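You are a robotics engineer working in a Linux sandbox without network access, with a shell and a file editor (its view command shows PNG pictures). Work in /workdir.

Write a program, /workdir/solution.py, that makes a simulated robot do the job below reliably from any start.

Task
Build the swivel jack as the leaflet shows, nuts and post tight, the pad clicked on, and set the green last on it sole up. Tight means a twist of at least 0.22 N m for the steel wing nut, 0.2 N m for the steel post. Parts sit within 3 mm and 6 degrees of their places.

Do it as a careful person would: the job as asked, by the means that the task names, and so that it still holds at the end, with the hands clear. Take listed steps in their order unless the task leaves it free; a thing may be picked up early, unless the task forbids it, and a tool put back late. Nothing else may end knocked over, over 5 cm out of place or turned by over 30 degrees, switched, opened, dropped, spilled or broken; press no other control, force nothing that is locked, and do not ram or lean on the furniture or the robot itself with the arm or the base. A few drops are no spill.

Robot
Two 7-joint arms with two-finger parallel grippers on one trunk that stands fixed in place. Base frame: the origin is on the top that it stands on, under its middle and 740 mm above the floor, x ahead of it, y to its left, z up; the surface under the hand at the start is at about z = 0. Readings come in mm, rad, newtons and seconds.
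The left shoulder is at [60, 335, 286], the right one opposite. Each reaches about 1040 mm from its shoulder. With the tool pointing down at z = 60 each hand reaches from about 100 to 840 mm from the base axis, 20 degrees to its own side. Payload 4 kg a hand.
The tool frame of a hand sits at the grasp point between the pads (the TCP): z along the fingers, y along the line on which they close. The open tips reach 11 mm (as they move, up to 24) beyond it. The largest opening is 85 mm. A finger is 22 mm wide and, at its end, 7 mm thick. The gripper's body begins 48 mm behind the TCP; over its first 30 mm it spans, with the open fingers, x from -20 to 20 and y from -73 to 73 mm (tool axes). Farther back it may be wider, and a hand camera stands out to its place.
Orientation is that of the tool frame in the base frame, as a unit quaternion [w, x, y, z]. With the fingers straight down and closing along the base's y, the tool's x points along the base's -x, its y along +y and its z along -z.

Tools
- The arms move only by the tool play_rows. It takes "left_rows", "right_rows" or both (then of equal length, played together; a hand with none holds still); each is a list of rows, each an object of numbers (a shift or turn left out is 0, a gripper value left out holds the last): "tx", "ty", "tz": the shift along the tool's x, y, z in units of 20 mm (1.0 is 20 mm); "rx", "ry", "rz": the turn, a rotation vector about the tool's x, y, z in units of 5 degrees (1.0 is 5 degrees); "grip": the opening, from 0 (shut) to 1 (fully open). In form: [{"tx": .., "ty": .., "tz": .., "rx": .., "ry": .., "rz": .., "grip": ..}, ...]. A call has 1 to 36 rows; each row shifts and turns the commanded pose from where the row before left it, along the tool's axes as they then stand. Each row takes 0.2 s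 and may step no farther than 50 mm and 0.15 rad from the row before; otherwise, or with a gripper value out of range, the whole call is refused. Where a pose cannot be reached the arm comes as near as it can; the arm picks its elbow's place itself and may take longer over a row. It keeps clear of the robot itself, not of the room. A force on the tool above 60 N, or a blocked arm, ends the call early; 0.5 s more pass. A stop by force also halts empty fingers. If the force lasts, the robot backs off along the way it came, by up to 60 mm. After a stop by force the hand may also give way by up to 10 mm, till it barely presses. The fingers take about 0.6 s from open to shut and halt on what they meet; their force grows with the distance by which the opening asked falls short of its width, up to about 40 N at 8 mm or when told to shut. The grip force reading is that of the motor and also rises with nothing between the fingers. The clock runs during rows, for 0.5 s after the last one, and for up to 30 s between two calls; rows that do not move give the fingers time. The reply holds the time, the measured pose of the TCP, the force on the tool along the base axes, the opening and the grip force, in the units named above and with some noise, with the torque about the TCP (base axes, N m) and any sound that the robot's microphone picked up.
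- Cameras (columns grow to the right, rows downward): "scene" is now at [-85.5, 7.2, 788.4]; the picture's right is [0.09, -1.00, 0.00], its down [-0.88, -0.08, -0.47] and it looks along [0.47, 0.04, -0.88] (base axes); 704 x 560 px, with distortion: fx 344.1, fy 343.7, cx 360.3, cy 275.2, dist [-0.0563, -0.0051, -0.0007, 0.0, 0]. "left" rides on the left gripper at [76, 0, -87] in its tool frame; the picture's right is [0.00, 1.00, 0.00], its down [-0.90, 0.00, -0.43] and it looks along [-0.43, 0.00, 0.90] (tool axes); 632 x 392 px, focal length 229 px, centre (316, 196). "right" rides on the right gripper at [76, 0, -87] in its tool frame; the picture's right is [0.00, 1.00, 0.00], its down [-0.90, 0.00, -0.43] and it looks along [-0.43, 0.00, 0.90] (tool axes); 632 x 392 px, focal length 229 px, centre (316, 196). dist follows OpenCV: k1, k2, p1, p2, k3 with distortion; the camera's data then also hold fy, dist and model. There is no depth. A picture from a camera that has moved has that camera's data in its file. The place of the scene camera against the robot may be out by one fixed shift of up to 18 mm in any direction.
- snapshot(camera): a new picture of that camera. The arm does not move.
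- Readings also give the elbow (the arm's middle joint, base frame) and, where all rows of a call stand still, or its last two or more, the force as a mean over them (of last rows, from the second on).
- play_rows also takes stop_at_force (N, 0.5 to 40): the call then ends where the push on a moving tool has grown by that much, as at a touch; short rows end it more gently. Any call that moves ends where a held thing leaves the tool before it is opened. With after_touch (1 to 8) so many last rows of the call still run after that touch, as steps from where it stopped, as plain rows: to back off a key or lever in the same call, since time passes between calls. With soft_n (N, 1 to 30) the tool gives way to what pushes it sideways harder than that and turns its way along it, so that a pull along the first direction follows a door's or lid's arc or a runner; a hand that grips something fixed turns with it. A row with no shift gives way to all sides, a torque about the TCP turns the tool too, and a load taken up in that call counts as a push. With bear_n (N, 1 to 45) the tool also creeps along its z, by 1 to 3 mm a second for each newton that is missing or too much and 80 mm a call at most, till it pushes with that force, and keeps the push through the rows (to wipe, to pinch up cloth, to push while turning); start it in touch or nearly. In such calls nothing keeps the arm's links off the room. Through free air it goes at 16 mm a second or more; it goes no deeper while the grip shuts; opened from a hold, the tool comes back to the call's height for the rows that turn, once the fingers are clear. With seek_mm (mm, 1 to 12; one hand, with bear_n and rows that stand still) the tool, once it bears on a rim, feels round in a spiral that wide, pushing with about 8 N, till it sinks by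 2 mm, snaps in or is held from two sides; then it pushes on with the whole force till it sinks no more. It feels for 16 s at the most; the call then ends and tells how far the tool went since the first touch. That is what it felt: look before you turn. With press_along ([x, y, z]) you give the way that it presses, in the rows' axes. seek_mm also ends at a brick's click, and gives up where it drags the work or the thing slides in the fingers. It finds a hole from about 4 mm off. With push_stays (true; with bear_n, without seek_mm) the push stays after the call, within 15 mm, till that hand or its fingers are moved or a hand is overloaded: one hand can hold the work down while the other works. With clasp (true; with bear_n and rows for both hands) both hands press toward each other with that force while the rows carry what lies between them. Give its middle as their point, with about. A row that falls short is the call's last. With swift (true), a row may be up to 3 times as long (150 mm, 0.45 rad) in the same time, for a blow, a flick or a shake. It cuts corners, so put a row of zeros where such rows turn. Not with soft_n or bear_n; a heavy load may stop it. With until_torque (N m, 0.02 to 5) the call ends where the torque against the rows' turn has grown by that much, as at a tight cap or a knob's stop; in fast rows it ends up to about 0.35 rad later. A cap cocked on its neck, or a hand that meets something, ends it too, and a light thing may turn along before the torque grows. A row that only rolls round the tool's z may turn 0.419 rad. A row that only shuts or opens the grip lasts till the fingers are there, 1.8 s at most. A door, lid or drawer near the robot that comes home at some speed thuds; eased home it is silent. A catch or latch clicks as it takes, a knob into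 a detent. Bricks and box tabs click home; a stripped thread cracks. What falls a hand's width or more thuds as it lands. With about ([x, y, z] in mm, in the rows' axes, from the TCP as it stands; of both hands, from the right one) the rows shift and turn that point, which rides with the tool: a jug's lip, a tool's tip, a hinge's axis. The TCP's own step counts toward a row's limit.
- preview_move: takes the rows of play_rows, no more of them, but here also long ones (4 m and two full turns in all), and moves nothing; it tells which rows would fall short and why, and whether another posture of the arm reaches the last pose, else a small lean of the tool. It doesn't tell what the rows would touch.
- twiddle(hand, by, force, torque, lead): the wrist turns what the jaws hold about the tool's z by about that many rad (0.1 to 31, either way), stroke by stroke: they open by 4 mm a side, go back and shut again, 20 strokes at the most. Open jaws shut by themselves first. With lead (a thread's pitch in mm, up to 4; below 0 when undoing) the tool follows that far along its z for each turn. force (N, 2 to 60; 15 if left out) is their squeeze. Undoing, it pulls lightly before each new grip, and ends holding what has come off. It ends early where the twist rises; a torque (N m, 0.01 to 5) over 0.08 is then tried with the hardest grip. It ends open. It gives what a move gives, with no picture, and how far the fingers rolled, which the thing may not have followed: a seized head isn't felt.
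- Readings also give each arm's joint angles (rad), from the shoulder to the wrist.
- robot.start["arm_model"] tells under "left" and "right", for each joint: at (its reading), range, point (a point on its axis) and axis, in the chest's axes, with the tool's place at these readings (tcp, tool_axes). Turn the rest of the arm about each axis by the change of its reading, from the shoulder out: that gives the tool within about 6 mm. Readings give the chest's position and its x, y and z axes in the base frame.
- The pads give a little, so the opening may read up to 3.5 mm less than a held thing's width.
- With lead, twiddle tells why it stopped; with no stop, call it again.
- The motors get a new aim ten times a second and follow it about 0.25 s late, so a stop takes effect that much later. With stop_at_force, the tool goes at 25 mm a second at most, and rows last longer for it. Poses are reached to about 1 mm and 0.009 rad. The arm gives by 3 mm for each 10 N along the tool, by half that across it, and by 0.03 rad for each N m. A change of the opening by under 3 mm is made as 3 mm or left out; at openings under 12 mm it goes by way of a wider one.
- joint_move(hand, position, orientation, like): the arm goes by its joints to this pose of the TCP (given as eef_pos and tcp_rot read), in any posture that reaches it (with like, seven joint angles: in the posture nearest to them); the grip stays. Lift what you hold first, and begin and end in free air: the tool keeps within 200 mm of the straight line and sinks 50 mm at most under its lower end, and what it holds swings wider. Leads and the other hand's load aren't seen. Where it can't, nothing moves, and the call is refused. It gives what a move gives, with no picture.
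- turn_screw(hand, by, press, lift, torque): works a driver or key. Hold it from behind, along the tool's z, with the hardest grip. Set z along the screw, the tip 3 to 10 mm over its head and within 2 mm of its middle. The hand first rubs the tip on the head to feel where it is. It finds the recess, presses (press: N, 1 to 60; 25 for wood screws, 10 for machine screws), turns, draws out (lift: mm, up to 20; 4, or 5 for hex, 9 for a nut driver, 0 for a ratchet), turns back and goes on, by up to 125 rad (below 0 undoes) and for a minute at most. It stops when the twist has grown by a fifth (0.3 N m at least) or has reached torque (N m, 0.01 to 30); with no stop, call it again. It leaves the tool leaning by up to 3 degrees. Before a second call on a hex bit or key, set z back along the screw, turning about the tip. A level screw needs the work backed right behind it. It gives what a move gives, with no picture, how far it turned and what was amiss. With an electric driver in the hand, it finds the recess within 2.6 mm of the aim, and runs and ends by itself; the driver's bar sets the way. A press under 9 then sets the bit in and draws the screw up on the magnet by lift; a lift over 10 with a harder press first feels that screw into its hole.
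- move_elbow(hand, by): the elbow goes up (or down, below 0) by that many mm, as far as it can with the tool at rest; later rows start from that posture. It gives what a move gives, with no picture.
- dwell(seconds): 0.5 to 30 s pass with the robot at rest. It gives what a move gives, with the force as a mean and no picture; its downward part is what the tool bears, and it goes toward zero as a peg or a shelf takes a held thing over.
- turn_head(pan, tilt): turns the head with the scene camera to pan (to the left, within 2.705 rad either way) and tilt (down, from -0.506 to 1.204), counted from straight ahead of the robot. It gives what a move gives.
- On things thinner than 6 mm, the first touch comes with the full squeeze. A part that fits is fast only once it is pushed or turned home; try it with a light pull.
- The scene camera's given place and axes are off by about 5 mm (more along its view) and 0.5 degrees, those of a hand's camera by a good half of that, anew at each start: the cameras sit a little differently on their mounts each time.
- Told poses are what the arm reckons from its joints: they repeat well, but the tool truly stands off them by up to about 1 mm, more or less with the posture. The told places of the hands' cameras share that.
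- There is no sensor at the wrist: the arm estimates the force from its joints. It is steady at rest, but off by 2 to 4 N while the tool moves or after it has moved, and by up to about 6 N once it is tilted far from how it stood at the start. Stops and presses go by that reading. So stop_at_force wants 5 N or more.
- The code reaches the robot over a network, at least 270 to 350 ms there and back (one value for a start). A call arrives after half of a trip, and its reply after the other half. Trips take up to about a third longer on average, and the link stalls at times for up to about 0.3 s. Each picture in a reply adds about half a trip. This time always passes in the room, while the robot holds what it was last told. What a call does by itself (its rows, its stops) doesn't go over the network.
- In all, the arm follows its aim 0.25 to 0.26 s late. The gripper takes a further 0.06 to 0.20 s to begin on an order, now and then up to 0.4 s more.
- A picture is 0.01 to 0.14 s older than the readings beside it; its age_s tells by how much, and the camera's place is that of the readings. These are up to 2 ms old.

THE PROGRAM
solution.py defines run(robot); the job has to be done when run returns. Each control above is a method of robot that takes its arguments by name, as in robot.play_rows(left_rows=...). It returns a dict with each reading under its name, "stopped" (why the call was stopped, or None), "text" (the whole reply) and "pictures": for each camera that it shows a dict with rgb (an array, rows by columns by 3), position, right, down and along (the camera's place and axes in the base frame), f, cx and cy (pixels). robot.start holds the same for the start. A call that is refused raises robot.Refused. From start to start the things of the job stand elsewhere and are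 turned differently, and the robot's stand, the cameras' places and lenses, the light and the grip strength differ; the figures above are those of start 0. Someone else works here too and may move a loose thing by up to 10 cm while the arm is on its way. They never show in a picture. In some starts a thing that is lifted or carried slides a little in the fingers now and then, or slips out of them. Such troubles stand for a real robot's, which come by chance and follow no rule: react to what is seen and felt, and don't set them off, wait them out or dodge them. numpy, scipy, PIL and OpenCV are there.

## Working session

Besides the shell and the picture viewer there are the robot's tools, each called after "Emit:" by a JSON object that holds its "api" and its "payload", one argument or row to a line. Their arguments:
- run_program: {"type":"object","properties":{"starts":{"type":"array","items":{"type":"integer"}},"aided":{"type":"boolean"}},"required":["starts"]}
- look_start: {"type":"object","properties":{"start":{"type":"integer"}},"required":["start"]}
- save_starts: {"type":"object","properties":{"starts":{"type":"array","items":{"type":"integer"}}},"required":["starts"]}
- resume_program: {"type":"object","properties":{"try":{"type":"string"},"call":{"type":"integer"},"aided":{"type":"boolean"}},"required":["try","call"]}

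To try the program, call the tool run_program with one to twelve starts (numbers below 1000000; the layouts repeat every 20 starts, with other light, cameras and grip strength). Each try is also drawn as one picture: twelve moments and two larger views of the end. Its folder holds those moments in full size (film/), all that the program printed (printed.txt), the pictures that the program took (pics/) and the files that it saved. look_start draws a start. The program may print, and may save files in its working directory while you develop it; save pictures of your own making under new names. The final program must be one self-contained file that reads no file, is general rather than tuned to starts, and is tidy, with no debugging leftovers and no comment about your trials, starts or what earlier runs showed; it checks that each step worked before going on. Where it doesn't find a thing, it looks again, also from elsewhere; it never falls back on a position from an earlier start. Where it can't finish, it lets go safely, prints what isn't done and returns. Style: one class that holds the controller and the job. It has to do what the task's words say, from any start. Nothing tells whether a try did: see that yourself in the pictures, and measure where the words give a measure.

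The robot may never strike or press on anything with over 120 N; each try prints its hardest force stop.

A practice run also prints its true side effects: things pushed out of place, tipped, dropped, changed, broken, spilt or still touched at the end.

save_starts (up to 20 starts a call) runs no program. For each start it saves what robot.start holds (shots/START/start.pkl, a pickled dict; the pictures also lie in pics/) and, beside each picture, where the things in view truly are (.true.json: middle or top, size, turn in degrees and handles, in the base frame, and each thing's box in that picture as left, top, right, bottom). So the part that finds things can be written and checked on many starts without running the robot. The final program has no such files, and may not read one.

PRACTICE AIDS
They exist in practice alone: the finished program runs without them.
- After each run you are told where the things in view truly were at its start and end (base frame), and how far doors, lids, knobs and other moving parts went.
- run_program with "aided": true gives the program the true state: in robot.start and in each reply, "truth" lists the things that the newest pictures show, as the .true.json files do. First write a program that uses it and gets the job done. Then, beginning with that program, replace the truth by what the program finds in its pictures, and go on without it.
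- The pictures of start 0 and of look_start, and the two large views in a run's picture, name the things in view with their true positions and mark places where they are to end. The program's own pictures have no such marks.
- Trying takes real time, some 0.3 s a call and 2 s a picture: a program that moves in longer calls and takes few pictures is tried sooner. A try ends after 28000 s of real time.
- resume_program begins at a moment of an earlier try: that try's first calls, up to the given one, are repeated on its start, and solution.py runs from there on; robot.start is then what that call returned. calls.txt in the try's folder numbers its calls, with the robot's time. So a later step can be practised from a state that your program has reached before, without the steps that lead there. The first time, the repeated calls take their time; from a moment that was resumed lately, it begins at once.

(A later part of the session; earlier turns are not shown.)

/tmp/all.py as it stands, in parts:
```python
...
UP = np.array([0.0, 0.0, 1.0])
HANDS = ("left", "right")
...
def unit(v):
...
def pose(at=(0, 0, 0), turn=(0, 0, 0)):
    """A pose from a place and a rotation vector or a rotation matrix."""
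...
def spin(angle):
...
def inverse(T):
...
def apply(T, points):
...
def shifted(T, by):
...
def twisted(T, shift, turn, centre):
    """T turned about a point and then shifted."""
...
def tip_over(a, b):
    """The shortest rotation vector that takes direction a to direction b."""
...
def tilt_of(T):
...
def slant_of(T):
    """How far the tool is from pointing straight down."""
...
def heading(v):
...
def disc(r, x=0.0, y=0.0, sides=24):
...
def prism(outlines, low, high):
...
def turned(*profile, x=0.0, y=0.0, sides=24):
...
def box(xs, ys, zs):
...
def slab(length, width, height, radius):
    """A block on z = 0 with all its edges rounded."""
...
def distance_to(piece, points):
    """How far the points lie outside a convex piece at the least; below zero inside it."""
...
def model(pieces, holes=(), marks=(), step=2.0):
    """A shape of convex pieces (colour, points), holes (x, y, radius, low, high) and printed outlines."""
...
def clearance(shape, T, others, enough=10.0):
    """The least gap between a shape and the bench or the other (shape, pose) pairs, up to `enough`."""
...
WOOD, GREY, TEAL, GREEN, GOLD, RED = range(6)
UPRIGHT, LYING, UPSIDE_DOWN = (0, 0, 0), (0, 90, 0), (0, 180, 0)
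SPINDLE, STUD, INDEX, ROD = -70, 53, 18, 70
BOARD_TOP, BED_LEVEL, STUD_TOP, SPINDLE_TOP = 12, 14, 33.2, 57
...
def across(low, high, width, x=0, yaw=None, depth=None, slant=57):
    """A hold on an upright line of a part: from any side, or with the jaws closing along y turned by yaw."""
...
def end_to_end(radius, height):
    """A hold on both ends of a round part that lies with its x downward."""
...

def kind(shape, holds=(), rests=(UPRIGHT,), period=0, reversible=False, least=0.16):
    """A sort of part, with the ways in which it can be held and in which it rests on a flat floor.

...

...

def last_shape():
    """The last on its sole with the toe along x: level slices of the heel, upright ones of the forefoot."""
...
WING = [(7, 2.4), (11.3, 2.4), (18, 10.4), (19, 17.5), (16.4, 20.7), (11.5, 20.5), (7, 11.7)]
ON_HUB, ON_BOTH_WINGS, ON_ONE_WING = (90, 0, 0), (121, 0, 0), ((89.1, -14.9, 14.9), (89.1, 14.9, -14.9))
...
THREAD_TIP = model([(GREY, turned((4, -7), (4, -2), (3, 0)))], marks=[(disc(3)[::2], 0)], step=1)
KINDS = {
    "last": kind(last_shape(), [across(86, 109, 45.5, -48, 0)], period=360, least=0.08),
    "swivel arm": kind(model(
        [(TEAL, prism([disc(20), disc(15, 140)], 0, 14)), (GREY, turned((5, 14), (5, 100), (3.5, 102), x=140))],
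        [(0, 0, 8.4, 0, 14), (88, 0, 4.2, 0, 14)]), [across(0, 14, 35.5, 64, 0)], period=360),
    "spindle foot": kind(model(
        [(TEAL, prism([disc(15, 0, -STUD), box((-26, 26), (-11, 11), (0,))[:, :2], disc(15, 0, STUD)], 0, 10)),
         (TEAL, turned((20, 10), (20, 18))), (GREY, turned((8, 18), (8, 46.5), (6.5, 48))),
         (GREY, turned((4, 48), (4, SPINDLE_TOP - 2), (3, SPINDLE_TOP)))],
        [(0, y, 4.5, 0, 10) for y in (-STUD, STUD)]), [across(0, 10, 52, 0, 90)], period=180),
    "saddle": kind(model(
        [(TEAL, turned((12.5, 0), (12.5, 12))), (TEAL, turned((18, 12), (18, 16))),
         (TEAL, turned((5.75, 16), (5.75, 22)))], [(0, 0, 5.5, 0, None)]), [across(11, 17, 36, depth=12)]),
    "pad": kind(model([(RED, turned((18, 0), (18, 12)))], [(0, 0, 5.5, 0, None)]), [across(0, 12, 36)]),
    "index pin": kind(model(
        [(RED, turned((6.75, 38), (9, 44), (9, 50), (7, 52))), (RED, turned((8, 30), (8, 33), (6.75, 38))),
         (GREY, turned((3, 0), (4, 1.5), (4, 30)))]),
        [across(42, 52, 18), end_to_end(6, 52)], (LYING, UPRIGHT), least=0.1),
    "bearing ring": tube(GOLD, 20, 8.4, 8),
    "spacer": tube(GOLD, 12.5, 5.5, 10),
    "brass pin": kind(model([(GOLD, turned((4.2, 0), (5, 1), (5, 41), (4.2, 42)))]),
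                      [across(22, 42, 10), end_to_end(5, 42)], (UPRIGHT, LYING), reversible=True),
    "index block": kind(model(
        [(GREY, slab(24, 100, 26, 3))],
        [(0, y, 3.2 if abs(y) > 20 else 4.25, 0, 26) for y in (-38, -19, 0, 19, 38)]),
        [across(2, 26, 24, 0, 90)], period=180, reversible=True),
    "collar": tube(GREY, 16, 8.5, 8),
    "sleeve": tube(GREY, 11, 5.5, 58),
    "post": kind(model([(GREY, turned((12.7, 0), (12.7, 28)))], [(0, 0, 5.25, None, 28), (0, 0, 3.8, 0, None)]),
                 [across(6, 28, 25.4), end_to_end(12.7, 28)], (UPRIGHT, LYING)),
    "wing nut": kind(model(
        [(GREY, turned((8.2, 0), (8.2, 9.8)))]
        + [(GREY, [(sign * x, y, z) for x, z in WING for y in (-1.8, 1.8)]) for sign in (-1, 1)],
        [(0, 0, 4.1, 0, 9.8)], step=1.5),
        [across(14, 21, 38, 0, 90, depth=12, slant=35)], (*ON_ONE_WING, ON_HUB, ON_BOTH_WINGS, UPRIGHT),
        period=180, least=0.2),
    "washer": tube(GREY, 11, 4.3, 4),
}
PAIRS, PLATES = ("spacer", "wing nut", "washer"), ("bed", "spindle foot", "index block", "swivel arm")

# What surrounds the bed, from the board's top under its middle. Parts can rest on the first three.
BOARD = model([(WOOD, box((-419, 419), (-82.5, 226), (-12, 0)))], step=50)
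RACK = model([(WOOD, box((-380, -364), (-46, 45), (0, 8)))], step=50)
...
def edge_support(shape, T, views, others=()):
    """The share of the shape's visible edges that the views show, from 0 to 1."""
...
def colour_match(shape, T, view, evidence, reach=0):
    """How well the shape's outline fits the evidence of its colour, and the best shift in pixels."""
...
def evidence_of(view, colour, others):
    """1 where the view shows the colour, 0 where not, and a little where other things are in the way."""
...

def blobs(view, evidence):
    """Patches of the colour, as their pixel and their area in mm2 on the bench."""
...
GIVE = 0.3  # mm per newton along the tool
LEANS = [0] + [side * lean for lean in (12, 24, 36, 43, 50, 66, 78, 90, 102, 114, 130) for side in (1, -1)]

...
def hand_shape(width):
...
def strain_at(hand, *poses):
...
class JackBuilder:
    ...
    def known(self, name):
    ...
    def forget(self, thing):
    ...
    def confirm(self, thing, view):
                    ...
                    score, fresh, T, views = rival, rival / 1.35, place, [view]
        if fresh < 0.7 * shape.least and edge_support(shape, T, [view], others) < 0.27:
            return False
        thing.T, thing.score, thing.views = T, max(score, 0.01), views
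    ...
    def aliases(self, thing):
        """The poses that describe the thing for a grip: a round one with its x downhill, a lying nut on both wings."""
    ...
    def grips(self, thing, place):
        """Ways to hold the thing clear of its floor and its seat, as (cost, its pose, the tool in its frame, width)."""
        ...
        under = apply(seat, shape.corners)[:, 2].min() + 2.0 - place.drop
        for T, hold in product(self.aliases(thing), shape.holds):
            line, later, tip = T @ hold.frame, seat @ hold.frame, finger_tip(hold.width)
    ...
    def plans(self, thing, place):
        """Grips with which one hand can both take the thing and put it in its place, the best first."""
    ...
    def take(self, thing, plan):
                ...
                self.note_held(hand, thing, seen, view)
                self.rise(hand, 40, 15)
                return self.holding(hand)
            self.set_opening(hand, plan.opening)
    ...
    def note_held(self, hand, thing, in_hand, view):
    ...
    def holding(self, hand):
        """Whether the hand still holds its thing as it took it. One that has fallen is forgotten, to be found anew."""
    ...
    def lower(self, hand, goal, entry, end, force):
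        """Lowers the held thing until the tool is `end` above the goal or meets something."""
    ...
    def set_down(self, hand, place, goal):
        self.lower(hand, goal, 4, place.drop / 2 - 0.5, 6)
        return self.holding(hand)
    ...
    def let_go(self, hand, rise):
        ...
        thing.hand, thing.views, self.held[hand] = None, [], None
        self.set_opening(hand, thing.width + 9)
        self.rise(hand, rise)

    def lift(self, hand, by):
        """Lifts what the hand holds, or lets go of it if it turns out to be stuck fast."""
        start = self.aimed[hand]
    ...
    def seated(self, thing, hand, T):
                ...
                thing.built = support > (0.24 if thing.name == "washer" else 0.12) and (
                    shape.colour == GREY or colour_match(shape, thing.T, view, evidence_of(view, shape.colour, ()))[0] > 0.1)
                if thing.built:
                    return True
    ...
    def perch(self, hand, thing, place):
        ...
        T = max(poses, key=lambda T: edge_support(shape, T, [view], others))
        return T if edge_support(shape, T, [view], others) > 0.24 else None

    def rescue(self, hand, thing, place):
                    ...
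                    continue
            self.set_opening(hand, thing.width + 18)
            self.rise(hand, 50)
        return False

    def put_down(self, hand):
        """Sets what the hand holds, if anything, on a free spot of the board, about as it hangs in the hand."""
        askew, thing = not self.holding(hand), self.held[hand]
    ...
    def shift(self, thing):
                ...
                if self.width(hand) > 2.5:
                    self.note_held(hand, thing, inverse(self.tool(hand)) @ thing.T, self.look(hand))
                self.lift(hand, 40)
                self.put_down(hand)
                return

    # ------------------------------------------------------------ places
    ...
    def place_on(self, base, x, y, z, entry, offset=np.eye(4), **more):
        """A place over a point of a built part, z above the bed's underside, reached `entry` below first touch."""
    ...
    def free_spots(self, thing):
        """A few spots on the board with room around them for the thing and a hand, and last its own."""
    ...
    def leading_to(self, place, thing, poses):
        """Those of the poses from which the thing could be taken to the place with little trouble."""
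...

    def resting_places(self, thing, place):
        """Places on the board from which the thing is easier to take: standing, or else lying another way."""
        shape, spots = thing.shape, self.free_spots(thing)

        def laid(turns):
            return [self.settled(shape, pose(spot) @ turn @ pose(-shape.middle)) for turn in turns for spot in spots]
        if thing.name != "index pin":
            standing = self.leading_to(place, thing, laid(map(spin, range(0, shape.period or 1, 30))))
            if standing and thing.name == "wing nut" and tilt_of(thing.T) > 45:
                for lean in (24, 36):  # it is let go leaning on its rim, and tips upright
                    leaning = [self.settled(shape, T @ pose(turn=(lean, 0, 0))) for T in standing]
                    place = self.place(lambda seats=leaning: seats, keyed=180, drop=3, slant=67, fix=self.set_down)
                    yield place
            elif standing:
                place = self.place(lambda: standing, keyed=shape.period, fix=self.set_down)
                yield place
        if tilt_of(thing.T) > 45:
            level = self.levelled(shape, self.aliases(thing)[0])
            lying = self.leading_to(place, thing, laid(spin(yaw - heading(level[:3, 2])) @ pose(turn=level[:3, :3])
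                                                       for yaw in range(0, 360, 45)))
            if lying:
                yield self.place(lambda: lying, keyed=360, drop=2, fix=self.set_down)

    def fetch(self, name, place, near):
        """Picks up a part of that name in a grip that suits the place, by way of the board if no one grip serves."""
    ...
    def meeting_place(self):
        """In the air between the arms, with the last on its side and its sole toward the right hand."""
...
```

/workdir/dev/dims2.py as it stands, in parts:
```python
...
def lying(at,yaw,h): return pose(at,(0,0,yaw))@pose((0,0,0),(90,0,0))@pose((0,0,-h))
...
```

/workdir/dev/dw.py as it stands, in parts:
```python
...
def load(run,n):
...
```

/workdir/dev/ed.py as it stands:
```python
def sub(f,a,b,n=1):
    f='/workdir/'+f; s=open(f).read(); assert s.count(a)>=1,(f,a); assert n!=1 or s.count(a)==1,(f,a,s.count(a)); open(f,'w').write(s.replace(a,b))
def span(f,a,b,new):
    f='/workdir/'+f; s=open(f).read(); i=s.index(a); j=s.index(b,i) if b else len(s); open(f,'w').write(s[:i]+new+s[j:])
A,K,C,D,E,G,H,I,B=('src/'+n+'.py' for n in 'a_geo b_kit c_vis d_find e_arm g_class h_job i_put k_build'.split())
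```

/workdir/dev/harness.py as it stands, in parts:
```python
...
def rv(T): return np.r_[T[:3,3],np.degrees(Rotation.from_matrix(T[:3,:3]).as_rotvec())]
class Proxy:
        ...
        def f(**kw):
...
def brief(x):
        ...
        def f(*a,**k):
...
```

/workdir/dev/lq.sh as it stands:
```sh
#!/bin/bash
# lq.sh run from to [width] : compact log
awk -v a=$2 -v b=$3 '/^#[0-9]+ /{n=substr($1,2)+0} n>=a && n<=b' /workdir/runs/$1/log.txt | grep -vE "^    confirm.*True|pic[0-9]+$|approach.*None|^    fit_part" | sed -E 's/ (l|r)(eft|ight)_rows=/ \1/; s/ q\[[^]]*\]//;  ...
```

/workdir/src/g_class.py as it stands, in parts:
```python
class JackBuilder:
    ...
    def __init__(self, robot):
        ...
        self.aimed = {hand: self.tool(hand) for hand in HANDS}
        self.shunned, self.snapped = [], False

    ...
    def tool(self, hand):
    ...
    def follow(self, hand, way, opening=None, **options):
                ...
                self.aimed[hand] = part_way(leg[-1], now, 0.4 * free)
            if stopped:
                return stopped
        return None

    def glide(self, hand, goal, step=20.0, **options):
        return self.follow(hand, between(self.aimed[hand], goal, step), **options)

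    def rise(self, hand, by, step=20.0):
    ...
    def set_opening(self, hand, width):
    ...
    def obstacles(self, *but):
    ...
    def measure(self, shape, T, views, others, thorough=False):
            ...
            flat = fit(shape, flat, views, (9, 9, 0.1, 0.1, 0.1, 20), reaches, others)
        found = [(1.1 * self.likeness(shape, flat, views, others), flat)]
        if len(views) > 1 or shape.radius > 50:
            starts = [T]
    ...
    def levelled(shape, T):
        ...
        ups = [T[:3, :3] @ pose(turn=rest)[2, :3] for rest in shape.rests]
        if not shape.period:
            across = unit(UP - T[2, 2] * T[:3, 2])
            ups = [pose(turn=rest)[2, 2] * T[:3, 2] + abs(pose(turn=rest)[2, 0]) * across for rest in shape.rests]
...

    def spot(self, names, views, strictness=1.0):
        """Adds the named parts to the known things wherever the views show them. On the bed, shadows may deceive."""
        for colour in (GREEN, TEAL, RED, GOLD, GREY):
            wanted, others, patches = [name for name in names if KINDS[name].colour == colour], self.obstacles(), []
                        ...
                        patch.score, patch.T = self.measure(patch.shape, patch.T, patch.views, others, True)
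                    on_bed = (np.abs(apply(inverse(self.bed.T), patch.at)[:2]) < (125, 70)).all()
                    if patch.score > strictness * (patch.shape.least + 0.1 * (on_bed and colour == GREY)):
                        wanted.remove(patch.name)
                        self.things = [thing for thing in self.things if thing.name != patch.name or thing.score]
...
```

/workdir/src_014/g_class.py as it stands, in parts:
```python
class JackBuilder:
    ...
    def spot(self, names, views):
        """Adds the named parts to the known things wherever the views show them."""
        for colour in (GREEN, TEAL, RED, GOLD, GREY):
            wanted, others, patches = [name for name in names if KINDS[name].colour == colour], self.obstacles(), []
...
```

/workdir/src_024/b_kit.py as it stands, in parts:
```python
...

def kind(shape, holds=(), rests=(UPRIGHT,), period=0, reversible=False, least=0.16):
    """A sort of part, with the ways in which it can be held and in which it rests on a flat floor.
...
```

```bash
cd /workdir && grep "=====" runs/024_start49/log.txt | tail -10 | head -4; n=$(grep "===== fit_part index pin" runs/024_start49/log.txt | awk '{print $(NF-2)}'); dev/lq.sh 024_start49 $n $((n+75)) 150 | grep -vE "w8[45]\.[0-9] $|refit_bed" | head -50
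```

```text
===== fit_part collar done at call 411 t 844.1
===== fit_part index pin done at call 453 t 924.4
===== fit_part post done at call 546 t 1137.0
===== fit_part brass pin done at call 574 t 1189.8
 refit index pin [-0.1 -0.3 0. ] sup0.34
 seated <index pin [251.9 44.8 33.8 -90. ] s0.49> right [252. 45.3 33.8 -89.9] -> True 
 lock_arm <index pin [251.9 44.8 33.8 -90. ] s0.49> right [252.2 44.4 34. -30.1] -> True 
===== fit_part index pin done at call 453 t 924.4
#455 t932 r21 p[335.3,-639.0,289.8] F[-1.0,-0.3,1.3] Mz-0.1 w0.0 
#457 t935 l10 p[427.8,743.7,329.4] F[-0.9,-2.0,2.1] Mz0.02 w40.0 
#458 t942 joint_move hand=left p[428.2,743.3,329.3] F[-0.5,-1.2,0.8] Mz0.05 w40.0 
 untwist left 2.30 -> True 
 pinpoint moved [0. -0. -0.] share(tool) [-0.2 0.1 0. ] sup0.39
 approach <post [255.9 -345.5 12. -1.4] s0.38> . -> <plan left c2.6 at[255.9 -345.2 37.9] lean0 slant0 open43.4> 
#468 t964 l15 sf=9 p[255.7,-344.8,38.6] F[-0.9,0.7,-0.5] Mz-0.09 w43.7 
#469 t966 l1 p[255.7,-344.9,38.8] F[-1.1,0.7,-0.2] Mz-0.09 w25.7 
 held post w25.7 in_hand [-0.3 0.2 12.6] seems [-0.1 0. -0.3] turn -1.1
#471 t968 l3 p[255.5,-345.0,78.0] F[-1.3,1.3,-1.8] Mz-0.12 w25.7 
 take -> True 
#472 t970 l5 p[255.5,-344.8,78.3] F[-0.7,1.2,-1.4] Mz0.13 w25.7 
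 unroll left -> True 
 shun left [251.9 132.8 98.4 -166.3 -68.9 0. ] -> None 
 shun left [252. 132.7 98.4 -178.5 -23.6 0. ] -> None 
 shun left [251.7 132.8 98.4 142.8 109.6 -0. ] -> None 
 rescue left <post [255.9 -345.5 12. -1.4] s0.38> . -> False 
#474 t974 l9 p[416.9,3.5,63.7] F[-1.5,0.6,-1.8] Mz-0.15 w25.7 
#475 t977 l10 sf=7 p[416.4,3.0,38.5] F[-1.7,0.0,-1.3] Mz0.0 w25.7 r9 FORCE
#476 t978 l1 p[416.4,3.0,38.5] F[-0.9,-0.2,-1.7] Mz0.0 w34.7 
#477 t980 l3 p[416.8,3.5,99.3] F[-0.4,1.0,0.0] Mz-0.14 w34.7 
 put_down left -> None 
#479 t986 l15 p[332.6,641.0,291.5] F[-2.0,1.8,-1.8] Mz-0.03 w34.7 
 pinpoint moved [0. 0. -0.] share(tool) [0. -0.4 -0. ] sup0.47
 approach <post [416.3 2.7 12. -75.8] s0.44> . -> <plan right.7 at[416.6 2.9 37.9] lean0 slant0 open43.4> 
#489 t1005 r15 sf=9 p[416.0,2.6,38.4] F[-1.3,-1.0,0.6] Mz-0.1 w44.3 
#490 t1007 r1 p[415.8,2.6,38.2] F[-1.3,-1.1,0.7] Mz-0.09 w25.7 
 held post w25.7 in_hand [-0.2 0. 12.4] seems [-0.9 -0.1 0.6] turn 0.0
#492 t1009 r3 p[416.2,2.7,78.0] F[-0.7,-0.4,-2.1] Mz-0.23 w25.7 
 take -> True 
#494 t1012 r5 p[250.6,132.3,143.4] F[-0.6,1.0,-0.7] Mz0.08 w25.7 
 regard post still [-0.4 -0.1 1.3] turn 0.6 sup 0.52
 refit thread [0.1 -0.1 0. ] sup0.55
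#497 t1016 r12 p[252.2,132.3,143.2] F[-1.6,0.2,-2.2] Mz-0.22 w25.7 
#500 t1020 r12 p[251.1,132.3,143.0] F[-1.2,0.3,-0.4] Mz-0.14 w25.7 
 pinpoint moved [0.1 ] share(tool) [0.1 ] sup0.56
#501 t1022 r3 p[251.4,131.8,108.9] F[-1.4,0.9,-0.3] Mz-0.32 w25.7 
#502 t1024 r7 sf=7 p[251.8,132.1,103.1] F[0.0,0.5,0.7] Mz0.04 w25.7 r7 FORCE
 lower h=4.9 of 8 off(tool) [-0.2 -0.2]
#503 t1030 r18 bear_n=5 p[251.7,132.5,102.7] F[-1.5,-1.3,3.6] Mz-0.05 w25.7 
#504 t1031 r1 p[251.7,132.5,102.7] F[-1.0,0.6,-0.2] Mz-0.09 w25.7 
#505 t1032 r1 p[251.7,132.5,102.7] F[-0.2,2.1,-5.5] Mz-0.07 w25.7 
#506 t1033 r1 p[251.7,132.5,102.8] F[-2.3,2.0,-11.3] Mz-0.08 w25.7 
#507 t1034 r1 p[251.8,132.5,102.8] F[-2.3,0.1,-5.1] Mz-0.07 w25.7 
 holds_fast right -> True 
#508 t1038 r10 p[252.1,132.3,104.0] F[-2.2,-0.1,0.8] Mz-0.14 w33.5 
```

```bash
cd /workdir && cat > /tmp/a.py <<'E'
exec(open('/workdir/dev/dw.py').read())
rng=np.random.default_rng(0)
for name in ('last','swivel arm','spindle foot','saddle','index pin'):
    S=KINDS[name]; lo,hi=S.corners.min(0),S.corners.max(0); P=lo+rng.random((200000,3))*(hi-lo)
    ins=np.any([distance_to(p,P)<0 for p in S.solids],0)
    for x,y,r,a,b in S.holes: ins&=~((np.hypot(P[:,0]-x,P[:,1]-y)<r)&(P[:,2]>(a if a is not None else b-25))&(P[:,2]<(b if b is not None else a+10)))
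    com=P[ins].mean(0); print(name,'com',com,'vol',ins.mean()*np.prod(hi-lo)/1000)
    D=unit(rng.normal(size=(600,3))); h=lambda D:((S.corners-com)@D.T).max(0)
    for it in range(400):
        E=unit(D+rng.normal(size=D.shape)*(0.03 if it<300 else .004)); b=h(E)<h(D); D[b]=E[b]
    cl=[]
    for d in D:
        if not S.period: d=np.array([np.hypot(*d[:2]),0,d[2]])
        for c in cl:
            if c[0]@d>.995: c[1]+=1; break
        else: cl.append([d,1])
    for d,n in sorted(cl,key=lambda c:-c[1])[:8]: print('   ',tip_over(d,-UP),n/6,'h',h(d[None]))
E
python3 /tmp/a.py; grep -A12 "held last" runs/024_start40/log.txt | cut -c1-150 | head -50; cat dev/s_last.py dev/s_nut.py
```

```text
last com [-19.8   0.2  38.2] vol 788.800409218
    [95.4 -7.9  0. ] 38.666666666666664 h [32.3]
    [-95.4  -7.8   0. ] 37.5 h [31.8]
    [-0.1  0.   0. ] 19.0 h [38.2]
    [ 23.6 178.4  -0. ] 2.3333333333333335 h [70.8]
    [-102.5    1.6    0. ] 0.5 h [35.3]
    [108.2  65.9  -0. ] 0.3333333333333333 h [52.8]
    [110.9  31.6  -0. ] 0.3333333333333333 h [44.4]
    [87.  -7.4  0. ] 0.3333333333333333 h [36.2]
swivel arm com [71.4  0.  11. ] vol 85.47021362546847
    [90.   3.2 -0. ] 27.333333333333332 h [17.6]
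    [-90.7   3.3   0. ] 26.166666666666668 h [17.5]
    [ 0.  0. -0.] 25.666666666666668 h [11.]
    [35.4  1.3 -0. ] 1.8333333333333333 h [19.2]
    [95.8  3.4 -0. ] 1.3333333333333333 h [17.8]
    [ -46.6 -142.1    0. ] 1.1666666666666667 h [47.2]
    [-73.7   2.6   0. ] 1.0 h [19.9]
    [  92.7 -111.     0. ] 0.8333333333333334 h [45.8]
spindle foot com [-0.  -0.1  9.1] vol 68.9841640002464
    [ 0.  0. -0.] 38.833333333333336 h [9.1]
    [  -0. -116.    0.] 30.666666666666668 h [23.7]
    [ -0.1 116.    0. ] 25.833333333333332 h [23.8]
    [-0.  90.2  0. ] 1.6666666666666667 h [26.]
    [ -0.  -90.5   0. ] 1.3333333333333333 h [26.]
    [ 14.7 116.2  -0. ] 0.3333333333333333 h [24.6]
    [-14.9 116.3   0. ] 0.16666666666666666 h [24.6]
    [  0.  -98.4   0. ] 0.16666666666666666 h [25.8]
saddle com [-0.  -0.  10.3] vol 9.65570782945866
    [-0.  65.4  0. ] 46.0 h [15.8]
    [  0. 180.   0.] 35.0 h [11.7]
    [-0.   0.1  0. ] 19.0 h [10.3]
index pin com [-0.   0.  35.1] vol 6.038242526583566
    [-0.  85.9  0. ] 97.16666666666667 h [8.4]
    [  0. 180.   0.] 2.5 h [16.9]
    [-0.  0.  0.] 0.3333333333333333 h [35.1]
    held last w45.3 in_hand [-47.7   0.2  50.5] seems [-0.1  0.1  1.4] turn 0.3
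#665 t1345 c0  left_rows=3 p[467.6, 369.1, 157.4] F[0.2, 0.3, -4.9] M[0.11, -0.03, -0.12] w45.3 g40.7 q[-0.4, 0.5, -0.5, 1.8, 0.3, 0.9, 0.9] 
    take <last [443.1 409.8  12.   -0.   -0.  120.6] s0.34> <plan left c9.7 at[467.4 368.5 116.3] lean0 slant0 open63.5> -> True 
#667 t1353 c0  left_rows=36 p[454.2, 139.7, 300.6] F[0.1, 1.0, -1.6] M[0.86, 0.03, -0.07] w45.3 g40.5 q[-0.8, 0.8, -0.7, 2.0, -1.0, 1.2, 0.9] 
#668 t1354 c0  left_rows=1 p[453.8, 140.5, 300.1] F[0.5, 1.4, -1.1] M[1.03, -0.01, -0.32] w45.3 g40.7 q[-0.8, 0.9, -0.7, 2.0, -1.1, 1.2, 1.0] 
#669 c0 pic114
#671 t1362 c0  right_rows=29 p[444.6, -33.5, 297.9] F[1.8, -1.8, 0.5] M[-0.01, -0.33, 0.16] w85.2 g0.0 q[-0.8, 1.4, -1.4, 2.0, -0.5, 0.5, 0.5] 
#672 c0 pic115
#673 t1367 c0  right_rows=16 stop_at_force=10 p[438.8, 45.7, 298.2] F[1.9, -2.1, 1.2] M[-0.02, -0.49, 0.1] w85.2 g0.0 q[-0.6, 1.5, -1.4, 2.0, -0.6, 0.
#674 t1369 c0  right_rows=1 p[438.4, 45.4, 299.6] F[1.0, -2.4, 3.8] M[0.27, -0.51, 0.07] w66.0 g41.0 q[-0.6, 1.4, -1.4, 2.0, -0.6, 0.3, 0.6] 
#675 c0 pic116
    held last w66.0 in_hand [-26.8  -0.7  40.8] seems [-1.9  0.3 -0.9] turn -1.8
#676 t1371 c0  left_rows=1 p[453.3, 139.6, 300.8] F[0.8, 0.2, 3.2] M[0.77, 0.14, -0.24] w85.2 g0.1 q[-0.8, 0.9, -0.7, 2.0, -1.1, 1.2, 1.0] 
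#677 t1372 c0  left_rows=4 p[453.6, 210.2, 300.0] F[-0.6, -0.1, 2.4] M[0.62, 0.03, 0.03] w85.2 g0.0 q[-0.9, 0.9, -0.7, 1.9, -0.9, 1.3, 0.9] 
#678 c0 pic117
#679 c0 pic118
    held last w66.0 in_hand [-27.2  -0.1  40.7] seems [-0.7  0.5  0. ] turn -1.3
#681 t1380 c0  left_rows=26 p[334.7, 640.4, 290.5] F[-1.4, 0.4, 0.6] M[0.05, -0.11, 0.05] w85.2 g0.0 q[-0.9, 0.3, -0.1, 1.6, 0.0, 1.3, -0.0] 
    hand_over <plan left c9.7 at[467.4 368.5 116.3] lean0 slant0 open63.5> . -> [ 251.9   67.5  208.9  127.2 -127.3    0. ] 
#682 t1384 c0 move_elbow hand=right by=240.9028225640733 p[438.8, 46.1, 297.7] F[1.0, -0.7, 2.4] M[-0.42, -0.36, -0.21] w66.0 g40.9 q[-0.1, 0.8, -0.3,
#684 t1392 c0  right_rows=36 p[252.1, 96.7, 257.6] F[1.5, -0.1, -0.6] M[0.02, 0.02, 0.04] w66.0 g40.1 q[0.9, 0.4, -0.3, 1.5, 0.1, 1.3, 0.3] 
#686 t1400 c0  left_rows=32 p[353.2, 233.3, 188.5] F[0.5, 1.1, 2.2] M[0.49, 0.06, 0.06] w85.2 g0.0 q[-0.5, 1.0, -0.5, 1.6, -0.3, 1.6, 2.5] 
#687 c0 pic119
    refit_bed [-0.4  0.5 -0. ] yaw0.06 sup0.56 True
    refit brass pin [ 0.1 -0.  -0. ] sup0.36
#689 t1404 c0  left_rows=7 p[238.4, 275.3, 188.7] F[1.3, 0.7, 2.1] M[0.61, 0.18, -0.22] w85.2 g0.0 q[-1.3, 0.8, -0.4, 2.4, -0.6, 1.1, 2.9] 
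#690 c0 pic120
    refit_bed [-0.2  0.4  0. ] yaw-0.06 sup0.58 True
    refit brass pin [-0. -0. -0.] sup0.41
def script(J,P):
    P.log("layout",layout(P)); J.survey()
    pin=J.loose('brass pin'); v=J.look_at('right',apply(pin.T,pin.shape.middle),distance=200); J.confirm(pin,v)
    if pin.T[2,2]<0: pin.T=pin.T@pose((0,0,42),UPSIDE_DOWN)
    pin.built=True; pin.on_bed=inverse(J.bed.T)@pin.T
    place=J.place_on(pin,0,0,16,24,pose((-LAST_HOLE,0,LAST_HEIGHT),(180,0,0)),keyed=360)
    rb=J.refit_bed; J.refit_bed=lambda v:True; J.refit=lambda *a:None
    def fix(hand,place,goal):
        r=J.slide_in(hand,place,goal); J.look(hand); J.look('scene')
        J.look_at(partner(hand),apply(pin.T,(0,0,60)),[110,140,80],300,(-50,-60,-35))
        P.log('in hand',rv(J.held[hand].in_hand),'goal',rv(goal)); raise RuntimeError('test over')
    place.fix=fix
    J.set_last(place)
def script(J,P):
    P.log("layout",layout(P)); J.survey()
    stud=J.thread_tip(J.bed,SPINDLE,-STUD,STUD_TOP); place=J.place_on(stud,0,0,24,9,slant=1,sweep=180,drop=7.5,fix=J.screw_on)
    for k in range(2):
        try:
            t,plan=J.fetch('wing nut',place,None); J.glide(plan.hand,plan.at,8); J.let_go(plan.hand,60); t.built=True; t.on_bed=inverse(J.bed.T)@t.T
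        except RuntimeError as e: P.log('FAILED',e); print(e); break
    for h in HANDS: J.put_down(h)
```

```bash
cd /workdir && cat > /tmp/e.py <<'E'
exec(open('/workdir/dev/ed.py').read())
# ---- kit
span(K,'def kind(','def last_shape','''def on_edge(x, height, side, depth=3):
    """A hold on the top and the underside of a part that has fallen over, with the side at that heading up."""
    frame = pose((x, 0, height / 2), (0, 0, side + 90)) @ pose(turn=(90, 0, 0))
    return Record(frame=frame, length=20, width=height, step=180, depth=depth, slant=57)


def kind(shape, holds, rests=(UPRIGHT,), period=0, **more):
    """A sort of part, with the ways in which it can be held and in which it usually rests on a flat floor.

    period: the turn about its z after which it looks the same again; 0 if it is round.
    reversible: it is the same either way up.
    tumbles, edge_holds: how else it may rest after a fall, and how it can then be held to be stood up.
    twins: turns about its middle after which only its holes tell how it lies.
    leans: angles from which it tips upright when it is let go.
    least: the likeness at which it counts as seen.
    """
    usual = dict(reversible=False, tumbles=(), edge_holds=[], twins=(), leans=(0,), least=0.16)
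    shape = Record(**vars(shape), **{**usual, **more}, holds=holds, usual_rests=rests, period=period)
    shape.rests, shape.colour = (*rests, *shape.tumbles), shape.solids[0].colour
    coloured = np.vstack([piece.corners for piece in shape.solids if piece.colour == shape.colour])
    shape.body = (coloured.min(0) + coloured.max(0)) / 2
    return shape


def tube(colour, outer, inner, height, **more):
    shape = model([(colour, turned((outer, 0), (outer, height)))], [(0, 0, inner, 0, height)])
    holds = [across(0, height, 2 * outer)] + (height > 2 * outer) * [end_to_end(outer, height)]
    return kind(shape, holds, reversible=True, **more)


''')
span(K,'KINDS = {','PAIRS, PLATES','''KINDS = {
    "last": kind(
        last_shape(), [across(86, 109, 45.5, -48, 0)], period=360, least=0.08, leans=(0, 27, 32),
        tumbles=((95.4, -7.9, 0), (-95.4, -7.9, 0)), edge_holds=[on_edge(34, 47, side, 0) for side in (90, -90)]),
    "swivel arm": kind(
        model([(TEAL, prism([disc(20), disc(15, 140)], 0, 14)), (GREY, turned((5, 14), (5, 100), (3.5, 102), x=140))],
              [(0, 0, 8.4, 0, 14), (88, 0, 4.2, 0, 14)]),
        [across(0, 14, 35.5, 64, 0)], period=360, leans=(0, 30, 36),
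        tumbles=((90, 3.2, 0), (-90, 3.2, 0)), edge_holds=[on_edge(70, 14, side) for side in (90, -90)]),
    "spindle foot": kind(
        model([(TEAL, prism([disc(15, 0, -STUD), box((-26, 26), (-11, 11), (0,))[:, :2], disc(15, 0, STUD)], 0, 10)),
               (TEAL, turned((20, 10), (20, 18))), (GREY, turned((8, 18), (8, 46.5), (6.5, 48))),
               (GREY, turned((4, 48), (4, SPINDLE_TOP - 2), (3, SPINDLE_TOP)))],
              [(0, y, 4.5, 0, 10) for y in (-STUD, STUD)]),
        [across(0, 10, 52, 0, 90)], period=180, leans=(0, 30),
        tumbles=((0, 116, 0),), edge_holds=[across(24, 46, 16, 0, 0)]),
    "saddle": kind(
        model([(TEAL, turned((12.5, 0), (12.5, 12))), (TEAL, turned((18, 12), (18, 16))),
               (TEAL, turned((5.75, 16), (5.75, 22)))], [(0, 0, 5.5, 0, None)]),
        [across(11, 17, 36, depth=12)], tumbles=((0, 65.4, 0), UPSIDE_DOWN), leans=(0, 25)),
    "pad": kind(
        model([(RED, turned((18, 0), (18, 12)))], [(0, 0, 5.5, 0, None)]),
        [across(0, 12, 36)], tumbles=(LYING, UPSIDE_DOWN), twins=(UPSIDE_DOWN,), leans=(0, 30, 60)),
    "index pin": kind(
        model([(RED, turned((6.75, 38), (9, 44), (9, 50), (7, 52))), (RED, turned((8, 30), (8, 33), (6.75, 38))),
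               (GREY, turned((3, 0), (4, 1.5), (4, 30)))]),
        [across(42, 52, 18), end_to_end(6, 52)], (UPRIGHT, LYING), leans=(), least=0.1),
    "bearing ring": tube(GOLD, 20, 8.4, 8, tumbles=(LYING,)),
    "spacer": tube(GOLD, 12.5, 5.5, 10, tumbles=(LYING,)),
    "brass pin": kind(
        model([(GOLD, turned((4.2, 0), (5, 1), (5, 41), (4.2, 42)))]),
        [across(22, 42, 10), end_to_end(5, 42)], (UPRIGHT, LYING), reversible=True),
    "index block": kind(
        model([(GREY, slab(24, 100, 26, 3))], [(0, y, 3.2 if abs(y) > 20 else 4.25, 0, 26) for y in range(-38, 39, 19)]),
        [across(2, 26, 24, 0, 90)], period=180, reversible=True, leans=(0, 27, 32),
        tumbles=(LYING,), twins=(LYING,), edge_holds=[on_edge(0, 26, side, 1) for side in (0, 180)]),
    "collar": tube(GREY, 16, 8.5, 8, tumbles=(LYING,)),
    "sleeve": tube(GREY, 11, 5.5, 58, rests=(UPRIGHT, LYING)),
    "post": kind(
        model([(GREY, turned((12.7, 0), (12.7, 28)))], [(0, 0, 5.25, None, 28), (0, 0, 3.8, 0, None)]),
        [across(6, 28, 25.4), end_to_end(12.7, 28)], (UPRIGHT, LYING), tumbles=(UPSIDE_DOWN,), twins=(UPSIDE_DOWN,)),
    "wing nut": kind(
        model([(GREY, turned((8.2, 0), (8.2, 9.8)))]
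              + [(GREY, [(sign * x, y, z) for x, z in WING for y in (-1.8, 1.8)]) for sign in (-1, 1)],
              [(0, 0, 4.1, 0, 9.8)], step=1.5),
        [across(14, 21, 38, 0, 90, depth=12, slant=35)], (UPRIGHT, ON_BOTH_WINGS, ON_HUB, *ON_ONE_WING),
        period=180, leans=(0, 24, 36), least=0.2),
    "washer": tube(GREY, 11, 4.3, 4),
}
''')
sub(E,'102, 114, 130)','102, 114, 126)')
# ---- looking
sub(G,'''        found = [(1.1 * self.likeness(shape, flat, views, others), flat)]
''','''        usual = any(abs(tilt_of(flat) - tilt_of(pose(turn=rest))) % 179 < 9 for rest in shape.usual_rests)
        found = [((1.1 if usual else 0.9) * self.likeness(shape, flat, views, others), flat)]
''')
sub(G,'''        """Adds the named parts to the known things wherever the views show them. On the bed, shadows may deceive."""
''','''        """Adds the named parts to the known things wherever the views show them."""
''')
sub(G,'''                    on_bed = (np.abs(apply(inverse(self.bed.T), patch.at)[:2]) < (125, 70)).all()
                    if patch.score > strictness * (patch.shape.least + 0.1 * (on_bed and colour == GREY)):
''','''                    if patch.score > strictness * patch.shape.least + self.doubt(patch.at, colour):
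''')
sub(G,'''    def spot(self''','''    def doubt(self, at, colour):
        """Shadows on the bed and the print on the board's tag look like steel; nor is a spot trusted that was felt empty."""
        local = apply(inverse(self.bed.T), at)[:2]
        deceptive = (np.abs(local) < (125, 70)).all() or (np.abs(local - TAG) < (62, 16)).all()
        return 0.1 * (colour == GREY and deceptive) + 0.06 * sum(np.linalg.norm(at - spot) < 25 for spot in self.empty)

    def spot(self''')
sub(G,"self.shunned, self.snapped = [], False","self.shunned, self.empty, self.snapped = [], [], False")
sub(K,"BOARD = model(","TAG = (-350, -72)\nBOARD = model(")
sub(I,'''                    self.note_held(hand, thing, inverse(self.tool(hand)) @ thing.T, self.look(hand))
                self.lift(hand, 40)
''','''                    self.note_held(hand, thing, inverse(self.tool(hand)) @ thing.T, self.look(hand))
                else:
                    self.empty.append(apply(thing.T, thing.shape.middle))
                self.lift(hand, 40)
''')
sub(D,'def blobs(','''def shows_colour(shape, T, view):
    """Whether any of the shape's colour is there. Steel may take on any colour."""
    return shape.colour == GREY or colour_match(shape, T, view, evidence_of(view, shape.colour, ()))[0] > 0.1


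def blobs(''')
sub(I,''' and (
                    shape.colour == GREY or colour_match(shape, thing.T, view, evidence_of(view, shape.colour, ()))[0] > 0.1)''',''' and shows_colour(shape, thing.T, view)''')
sub(I,"return T if edge_support(shape, T, [view], others) > 0.24 else None","return T if edge_support(shape, T, [view], others) > 0.24 and shows_colour(shape, T, view) else None")
sub(H,"        if fresh < 0.7 * shape.least and edge_support(shape, T, [view], others) < 0.27:\n","        outlined = edge_support(shape, T, [view], others) > 0.27 and shows_colour(shape, T, view)\n        if fresh < 0.7 * shape.least and not outlined:\n")
sub(I,'''            self.set_opening(hand, thing.width + 18)
            self.rise(hand, 50)
        return False
''','''            self.set_opening(hand, thing.width + 18)
            self.rise(hand, 50)
        if thing.hand is None:
            self.forget(thing)
        return False
''')
sub(G,'''            if stopped:
                return stopped
        return None
''','''            if stopped:
                if "left the tool" in stopped:
                    self.holding(hand)
                return stopped
        return None
''')
sub(I,"                self.rise(hand, 40, 15)\n                return self.holding(hand)","                self.lift(hand, 40)\n                return self.holding(hand)")
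# ---- grips and righting
sub(H,'''        if not shape.period:
            return [T @ spin(''','''        if not shape.period and tilt_of(poses[0]) > 175:
            return [poses[0] @ spin(yaw) for yaw in range(0, 360, 30)]
        if not shape.period:
            return [T @ spin(''')
sub(H,"for T, hold in product(self.aliases(thing), shape.holds):","for T, hold in product(self.aliases(thing), shape.holds + shape.edge_holds * (place.fix == self.set_down)):")
sub(I,"self.lower(hand, goal, 4, place.drop / 2 - 0.5, 6)","self.lower(hand, goal, place.drop + 2, max(-0.5, place.drop - 2), 6)")
sub(I,'''        self.set_opening(hand, thing.width + 9)
        self.rise(hand, rise)
''','''        self.set_opening(hand, thing.width + 9)
        if abs(self.aimed[hand][2, 1]) > 0.6:  # one finger is under the thing
            self.glide(hand, self.aimed[hand] @ pose((0, 0, -50)), 4)
        self.rise(hand, rise)
''')
span(I,'    def resting_places(','    def fetch(','''    def resting_places(self, thing, place):
        """Places on the board from which the thing is easier to take: standing, about to tip upright, or lying."""
        shape, spots, now = thing.shape, self.free_spots(thing), self.aliases(thing)[0]
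        hinge, fallen = spin(heading(-now[2, :3]) * bool(shape.period))[:3, 1], tilt_of(now) > 45

        def laid(turn, span):
            return self.leading_to(place, thing, [self.settled(shape, pose(spot, (0, 0, yaw)) @ turn @ pose(-shape.middle))
                                                  for yaw in range(0, span, 30 if span < 360 else 45) for spot in spots])
        standing = laid(np.eye(4), shape.period or 1) if shape.leans else []
        for lean in shape.leans[:None if fallen else 1] if standing else ():
            seats = [self.settled(shape, T @ pose(turn=lean * hinge)) for T in standing]
            leaning = dict(drop=10 if shape.edge_holds else 3, slant=67) if lean else {}
            place = self.place(seats.copy, keyed=shape.period, fix=self.set_down, **leaning)
            yield place
        if fallen:
            level = pose(turn=shape.rests[1]) if tilt_of(now) > 150 else self.levelled(shape, now)
            seats = laid(spin(-heading(level[:3, 2])) @ pose(turn=level[:3, :3]), 360)
            if seats:
                yield self.place(seats.copy, keyed=360, drop=2, slant=63 if tilt_of(now) > 150 else 51, fix=self.set_down)

''')
E
python3 /tmp/e.py
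cat > /tmp/a.py <<'E'
exec(open('/workdir/dev/dw.py').read())
J=load('024_start40',int(sorted(glob.glob('runs/024_start40/state_*.pkl'),key=len)[0].split('_')[-1][:-4]) if 0 else min(int(f.split('_')[-1][:-4]) for f in glob.glob('runs/024_start40/state_*.pkl')))
def target(name):
    if name=='last': return J.meeting_place()
    k=KINDS[name]
    return J.place_on(J.bed,20,0,30,12,keyed=k.period,**(dict(slant=1,sweep=180,drop=7.5) if name in('post','wing nut') else {}))
for name,S in KINDS.items():
    t=J.known(name); T0=t.T
    for rest in S.tumbles+(S.rests[1:2] if name=='wing nut' else ()):
      for yaw in (20,130):
        t.T=J.settled(S,pose(apply(T0,S.middle),(0,0,yaw))@pose(turn=rest)@pose(-S.middle)); t0=time.time(); out=[]
        for step in range(4):
            place=target(name)
            for k,tg in enumerate(chain([place],J.resting_places(t,place))):
                plan=next(J.plans(t,tg),None)
                if plan: break
            if not plan: out.append('NONE'); break
            out.append(f'{k}:{plan.hand[0]} c{plan.cost:.0f} sl{slant_of(plan.at):.0f}/{slant_of(plan.seat@plan.grip):.0f} tilt{tilt_of(plan.seat):.0f}')
            if k==0: break
            t.T=J.settled(S,J.levelled(S,plan.seat) if tg.keyed==360 and tg.drop==2 else twisted(plan.seat,0,tip_over(plan.seat[:3,2],UP),plan.seat[:3,3]))
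        print(name,rest,out,f'{time.time()-t0:.0f}s',flush=True)
    t.T=T0
E
timeout 560 python3 /tmp/a.py
```

```text
Traceback (most recent call last):
  File "/tmp/a.py", line 1, in <module>
    exec(open('/workdir/dev/dw.py').read())
    ~~~~^^^^^^^^^^^^^^^^^^^^^^^^^^^^^^^^^^^
  File "<string>", line 3, in <module>
  File "/tmp/all.py", line 260, in <module>
    BED = kind(model(
TypeError: kind() missing 1 required positional argument: 'holds'
```

```bash
cd /workdir && cat > /tmp/e.py <<'E'
exec(open('/workdir/dev/ed.py').read())
sub(K,'def kind(shape, holds, rests','def kind(shape, holds=(), rests')
sub(G,'''        usual = any(abs(tilt_of(flat) - tilt_of(pose(turn=rest))) % 179 < 9 for rest in shape.usual_rests)
''','''        erect = abs(flat[2, 2]) if shape.reversible else flat[2, 2]
        usual = any(abs(erect - pose(turn=rest)[2, 2]) < 0.1 for rest in shape.usual_rests)
''')
E
python3 /tmp/e.py; cp /tmp/a.py dev/tumble_plan.py; timeout 560 python3 /tmp/a.py
```

```text
last (95.4, -7.9, 0) ['2:l c8 sl7/63 tilt27', '0:l c11 sl0/90 tilt90'] 1s
last (95.4, -7.9, 0) ['2:l c9 sl7/63 tilt27', '0:l c11 sl0/90 tilt90'] 1s
last (-95.4, -7.9, 0) ['2:l c9 sl18/64 tilt27', '0:l c11 sl0/90 tilt90'] 1s
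last (-95.4, -7.9, 0) ['2:l c9 sl20/65 tilt27', '0:l c11 sl0/90 tilt90'] 1s
swivel arm (90, 3.2, 0) ['2:l c8 sl10/60 tilt30', '0:l c2 sl12/12 tilt0'] 1s
swivel arm (90, 3.2, 0) ['2:l c8 sl2/60 tilt30', '0:l c3 sl12/12 tilt0'] 1s
swivel arm (-90, 3.2, 0) ['2:l c7 sl2/60 tilt30', '0:l c2 sl12/12 tilt0'] 1s
swivel arm (-90, 3.2, 0) ['2:l c8 sl14/61 tilt30', '0:l c2 sl12/12 tilt0'] 1s
spindle foot (0, 116, 0) ['NONE'] 2s
spindle foot (0, 116, 0) ['NONE'] 1s
saddle (0, 65.4, 0) ['0:l c6 sl15/50 tilt0'] 0s
saddle (0, 65.4, 0) ['0:l c4 sl41/24 tilt0'] 0s
saddle (0, 180, 0) ['NONE'] 16s
saddle (0, 180, 0) ['NONE'] 22s
pad (0, 90, 0) ['2:r c4 sl24/36 tilt30', '0:l c1 sl0/0 tilt0'] 7s
pad (0, 90, 0) ['0:l c8 sl55/36 tilt0'] 0s
pad (0, 180, 0) ['4:l c7 sl54/39 tilt90', '0:l c5 sl54/36 tilt0'] 22s
pad (0, 180, 0) ['4:l c7 sl54/39 tilt90', '0:l c5 sl54/36 tilt0'] 18s
bearing ring (0, 90, 0) ['0:l c7 sl54/36 tilt0'] 0s
bearing ring (0, 90, 0) ['2:l c4 sl15/15 tilt90', '0:r c6 sl54/36 tilt0'] 16s
spacer (0, 90, 0) ['0:l c6 sl40/50 tilt0'] 0s
spacer (0, 90, 0) ['0:r c6 sl40/50 tilt0'] 0s
index block (0, 90, 0) ['3:l c9 sl12/59 tilt32', '0:r c2 sl0/0 tilt0'] 4s
index block (0, 90, 0) ['3:l c8 sl12/59 tilt32', '0:l c2 sl12/12 tilt0'] 4s
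collar (0, 90, 0) ['0:r c7 sl40/50 tilt0'] 1s
collar (0, 90, 0) ['0:r c6 sl47/43 tilt0'] 0s
post (0, 180, 0) ['2:l c6 sl54/36 tilt90', '1:l c4 sl54/36 tilt0', '0:l c1 sl0/0 tilt0'] 17s
post (0, 180, 0) ['2:l c5 sl54/36 tilt90', '1:l c4 sl54/36 tilt0', '0:l c1 sl0/0 tilt0'] 18s
wing nut (121, 0, 0) ['4:r c2 sl7/7 tilt121', '3:l c7 sl31/54 tilt36', '0:l c4 sl0/0 tilt0'] 8s
wing nut (121, 0, 0) ['3:r c7 sl31/54 tilt36', '0:l c3 sl0/0 tilt0'] 1s
```

```bash
cd /workdir && cat > /tmp/b.py <<'E'
exec(open('/tmp/a.py').read().split('for name,S in KINDS')[0])
for name,rest in (('saddle',UPSIDE_DOWN),('spindle foot',(0,116,0)),('pad',UPSIDE_DOWN)):
    S=KINDS[name]; t=J.known(name); t.T=J.settled(S,pose((400,-30,0),(0,0,20))@pose(turn=rest)@pose(-S.middle)); J.things=[x for x in J.things if x is t or x.built or x.name in('pad','spindle foot')]
    for tg in J.resting_places(t,target(name)):
        g=list(J.grips(t,tg)); print(name,tilt_of(tg.seats()[0]),len(tg.seats()),len(g))
        for c,T,grip,w in sorted(g,key=lambda a:a[0])[:3]:
            at=T@grip; s=shifted(tg.seats()[0]@grip,tg.drop*UP)
            print('  ',f'{c:.1f}',rv(grip),'take',[round(clearance(hand_shape(w+o),at,J.obstacles(t),9),1) for o in (2,6)],round(clearance(hand_shape(w+6),at,[(S,T)],9),1),'seat',round(clearance(hand_shape(w+7),s,J.obstacles(t),9),1),f'{slant_of(at):.0f} {slant_of(s):.0f}',[round(strain_at(h,at),1) for h in HANDS])
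        print(brief(next(J.plans(t,tg),None)))
    J.forget(t)
E
timeout 560 python3 /tmp/b.py
```

```text
saddle 0.0 5 0
None
saddle 25.000000000000004 5 0
None
saddle 65.4 37 24
   6.9 [-12.9   0.   -5.5   0.   54.    0. ] take [np.float64(-48.9), np.float64(-48.9)] 2.9 seat -18.7 54 61 [np.float64(0.5), np.float64(inf)]
   6.9 [-12.9   0.   -5.5  81.7  -0.  160.4] take [np.float64(-65.9), np.float64(-65.9)] -0.7 seat 2.4 54 61 [np.float64(0.5), np.float64(inf)]
   6.9 [-12.9   0.   -5.5   0.   54.    0. ] take [np.float64(-51.2), np.float64(-51.2)] 2.9 seat -18.7 54 61 [np.float64(inf), np.float64(0.9)]
None
spindle foot 0.0 27 0
None
spindle foot 29.999999999999993 27 6
   5.4 [-12.9   0.   32.7   0.  114.    0. ] take [np.float64(-41.0), np.float64(-41.0)] -3.2 seat 9 50 36 [np.float64(0.3), np.float64(3.2)]
   5.4 [-12.9   0.   32.7 151.   -0.   98. ] take [np.float64(-56.1), np.float64(-56.1)] -3.2 seat 9 50 36 [np.float64(0.3), np.float64(2.8)]
   5.9 [-12.5   0.   27.6 139.9  -0.  113.3] take [np.float64(-27.2), np.float64(-27.2)] -3.2 seat 9 38 48 [np.float64(0.0), np.float64(0.4)]
None
pad 0.0 5 0
None
pad 29.999999999999993 5 0
None
pad 59.99999999999999 5 24
   7.4 [-11.1   0.  -13.8  81.7  -0.  160.4] take [np.float64(-64.2), np.float64(-64.2)] -2.4 seat -12.2 54 66 [np.float64(0.5), np.float64(inf)]
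   7.4 [-11.1   0.  -13.8  81.7  -0.  160.4] take [np.float64(-64.2), np.float64(-64.2)] -2.4 seat -12.2 54 66 [np.float64(inf), np.float64(0.8)]
   7.4 [-11.1   0.  -13.8  81.7  -0.  160.4] take [np.float64(-33.6), np.float64(-33.6)] -2.4 seat -12.2 54 66 [np.float64(0.0), np.float64(inf)]
None
pad 90.0 40 48
   5.7 [-14.7   3.9 -16.4  75.5  -9.9 148.2] take [np.float64(-56.5), np.float64(-56.5)] 0.2 seat 3.9 54 39 [np.float64(0.0), np.float64(inf)]
   5.7 [ -14.7   -3.9  -16.4  -75.5   -9.9 -148.2] take [np.float64(-66.2), np.float64(-66.2)] 0.2 seat 3.9 54 39 [np.float64(2.3), np.float64(2.6)]
   5.7 [-14.7   3.9 -16.4  75.5  -9.9 148.2] take [np.float64(-66.2), np.float64(-66.2)] 0.2 seat 3.9 54 39 [np.float64(2.3), np.float64(2.6)]
<plan left c6.3 at[387.6 -38.7  40.4] lean126 slant54 open54>
```

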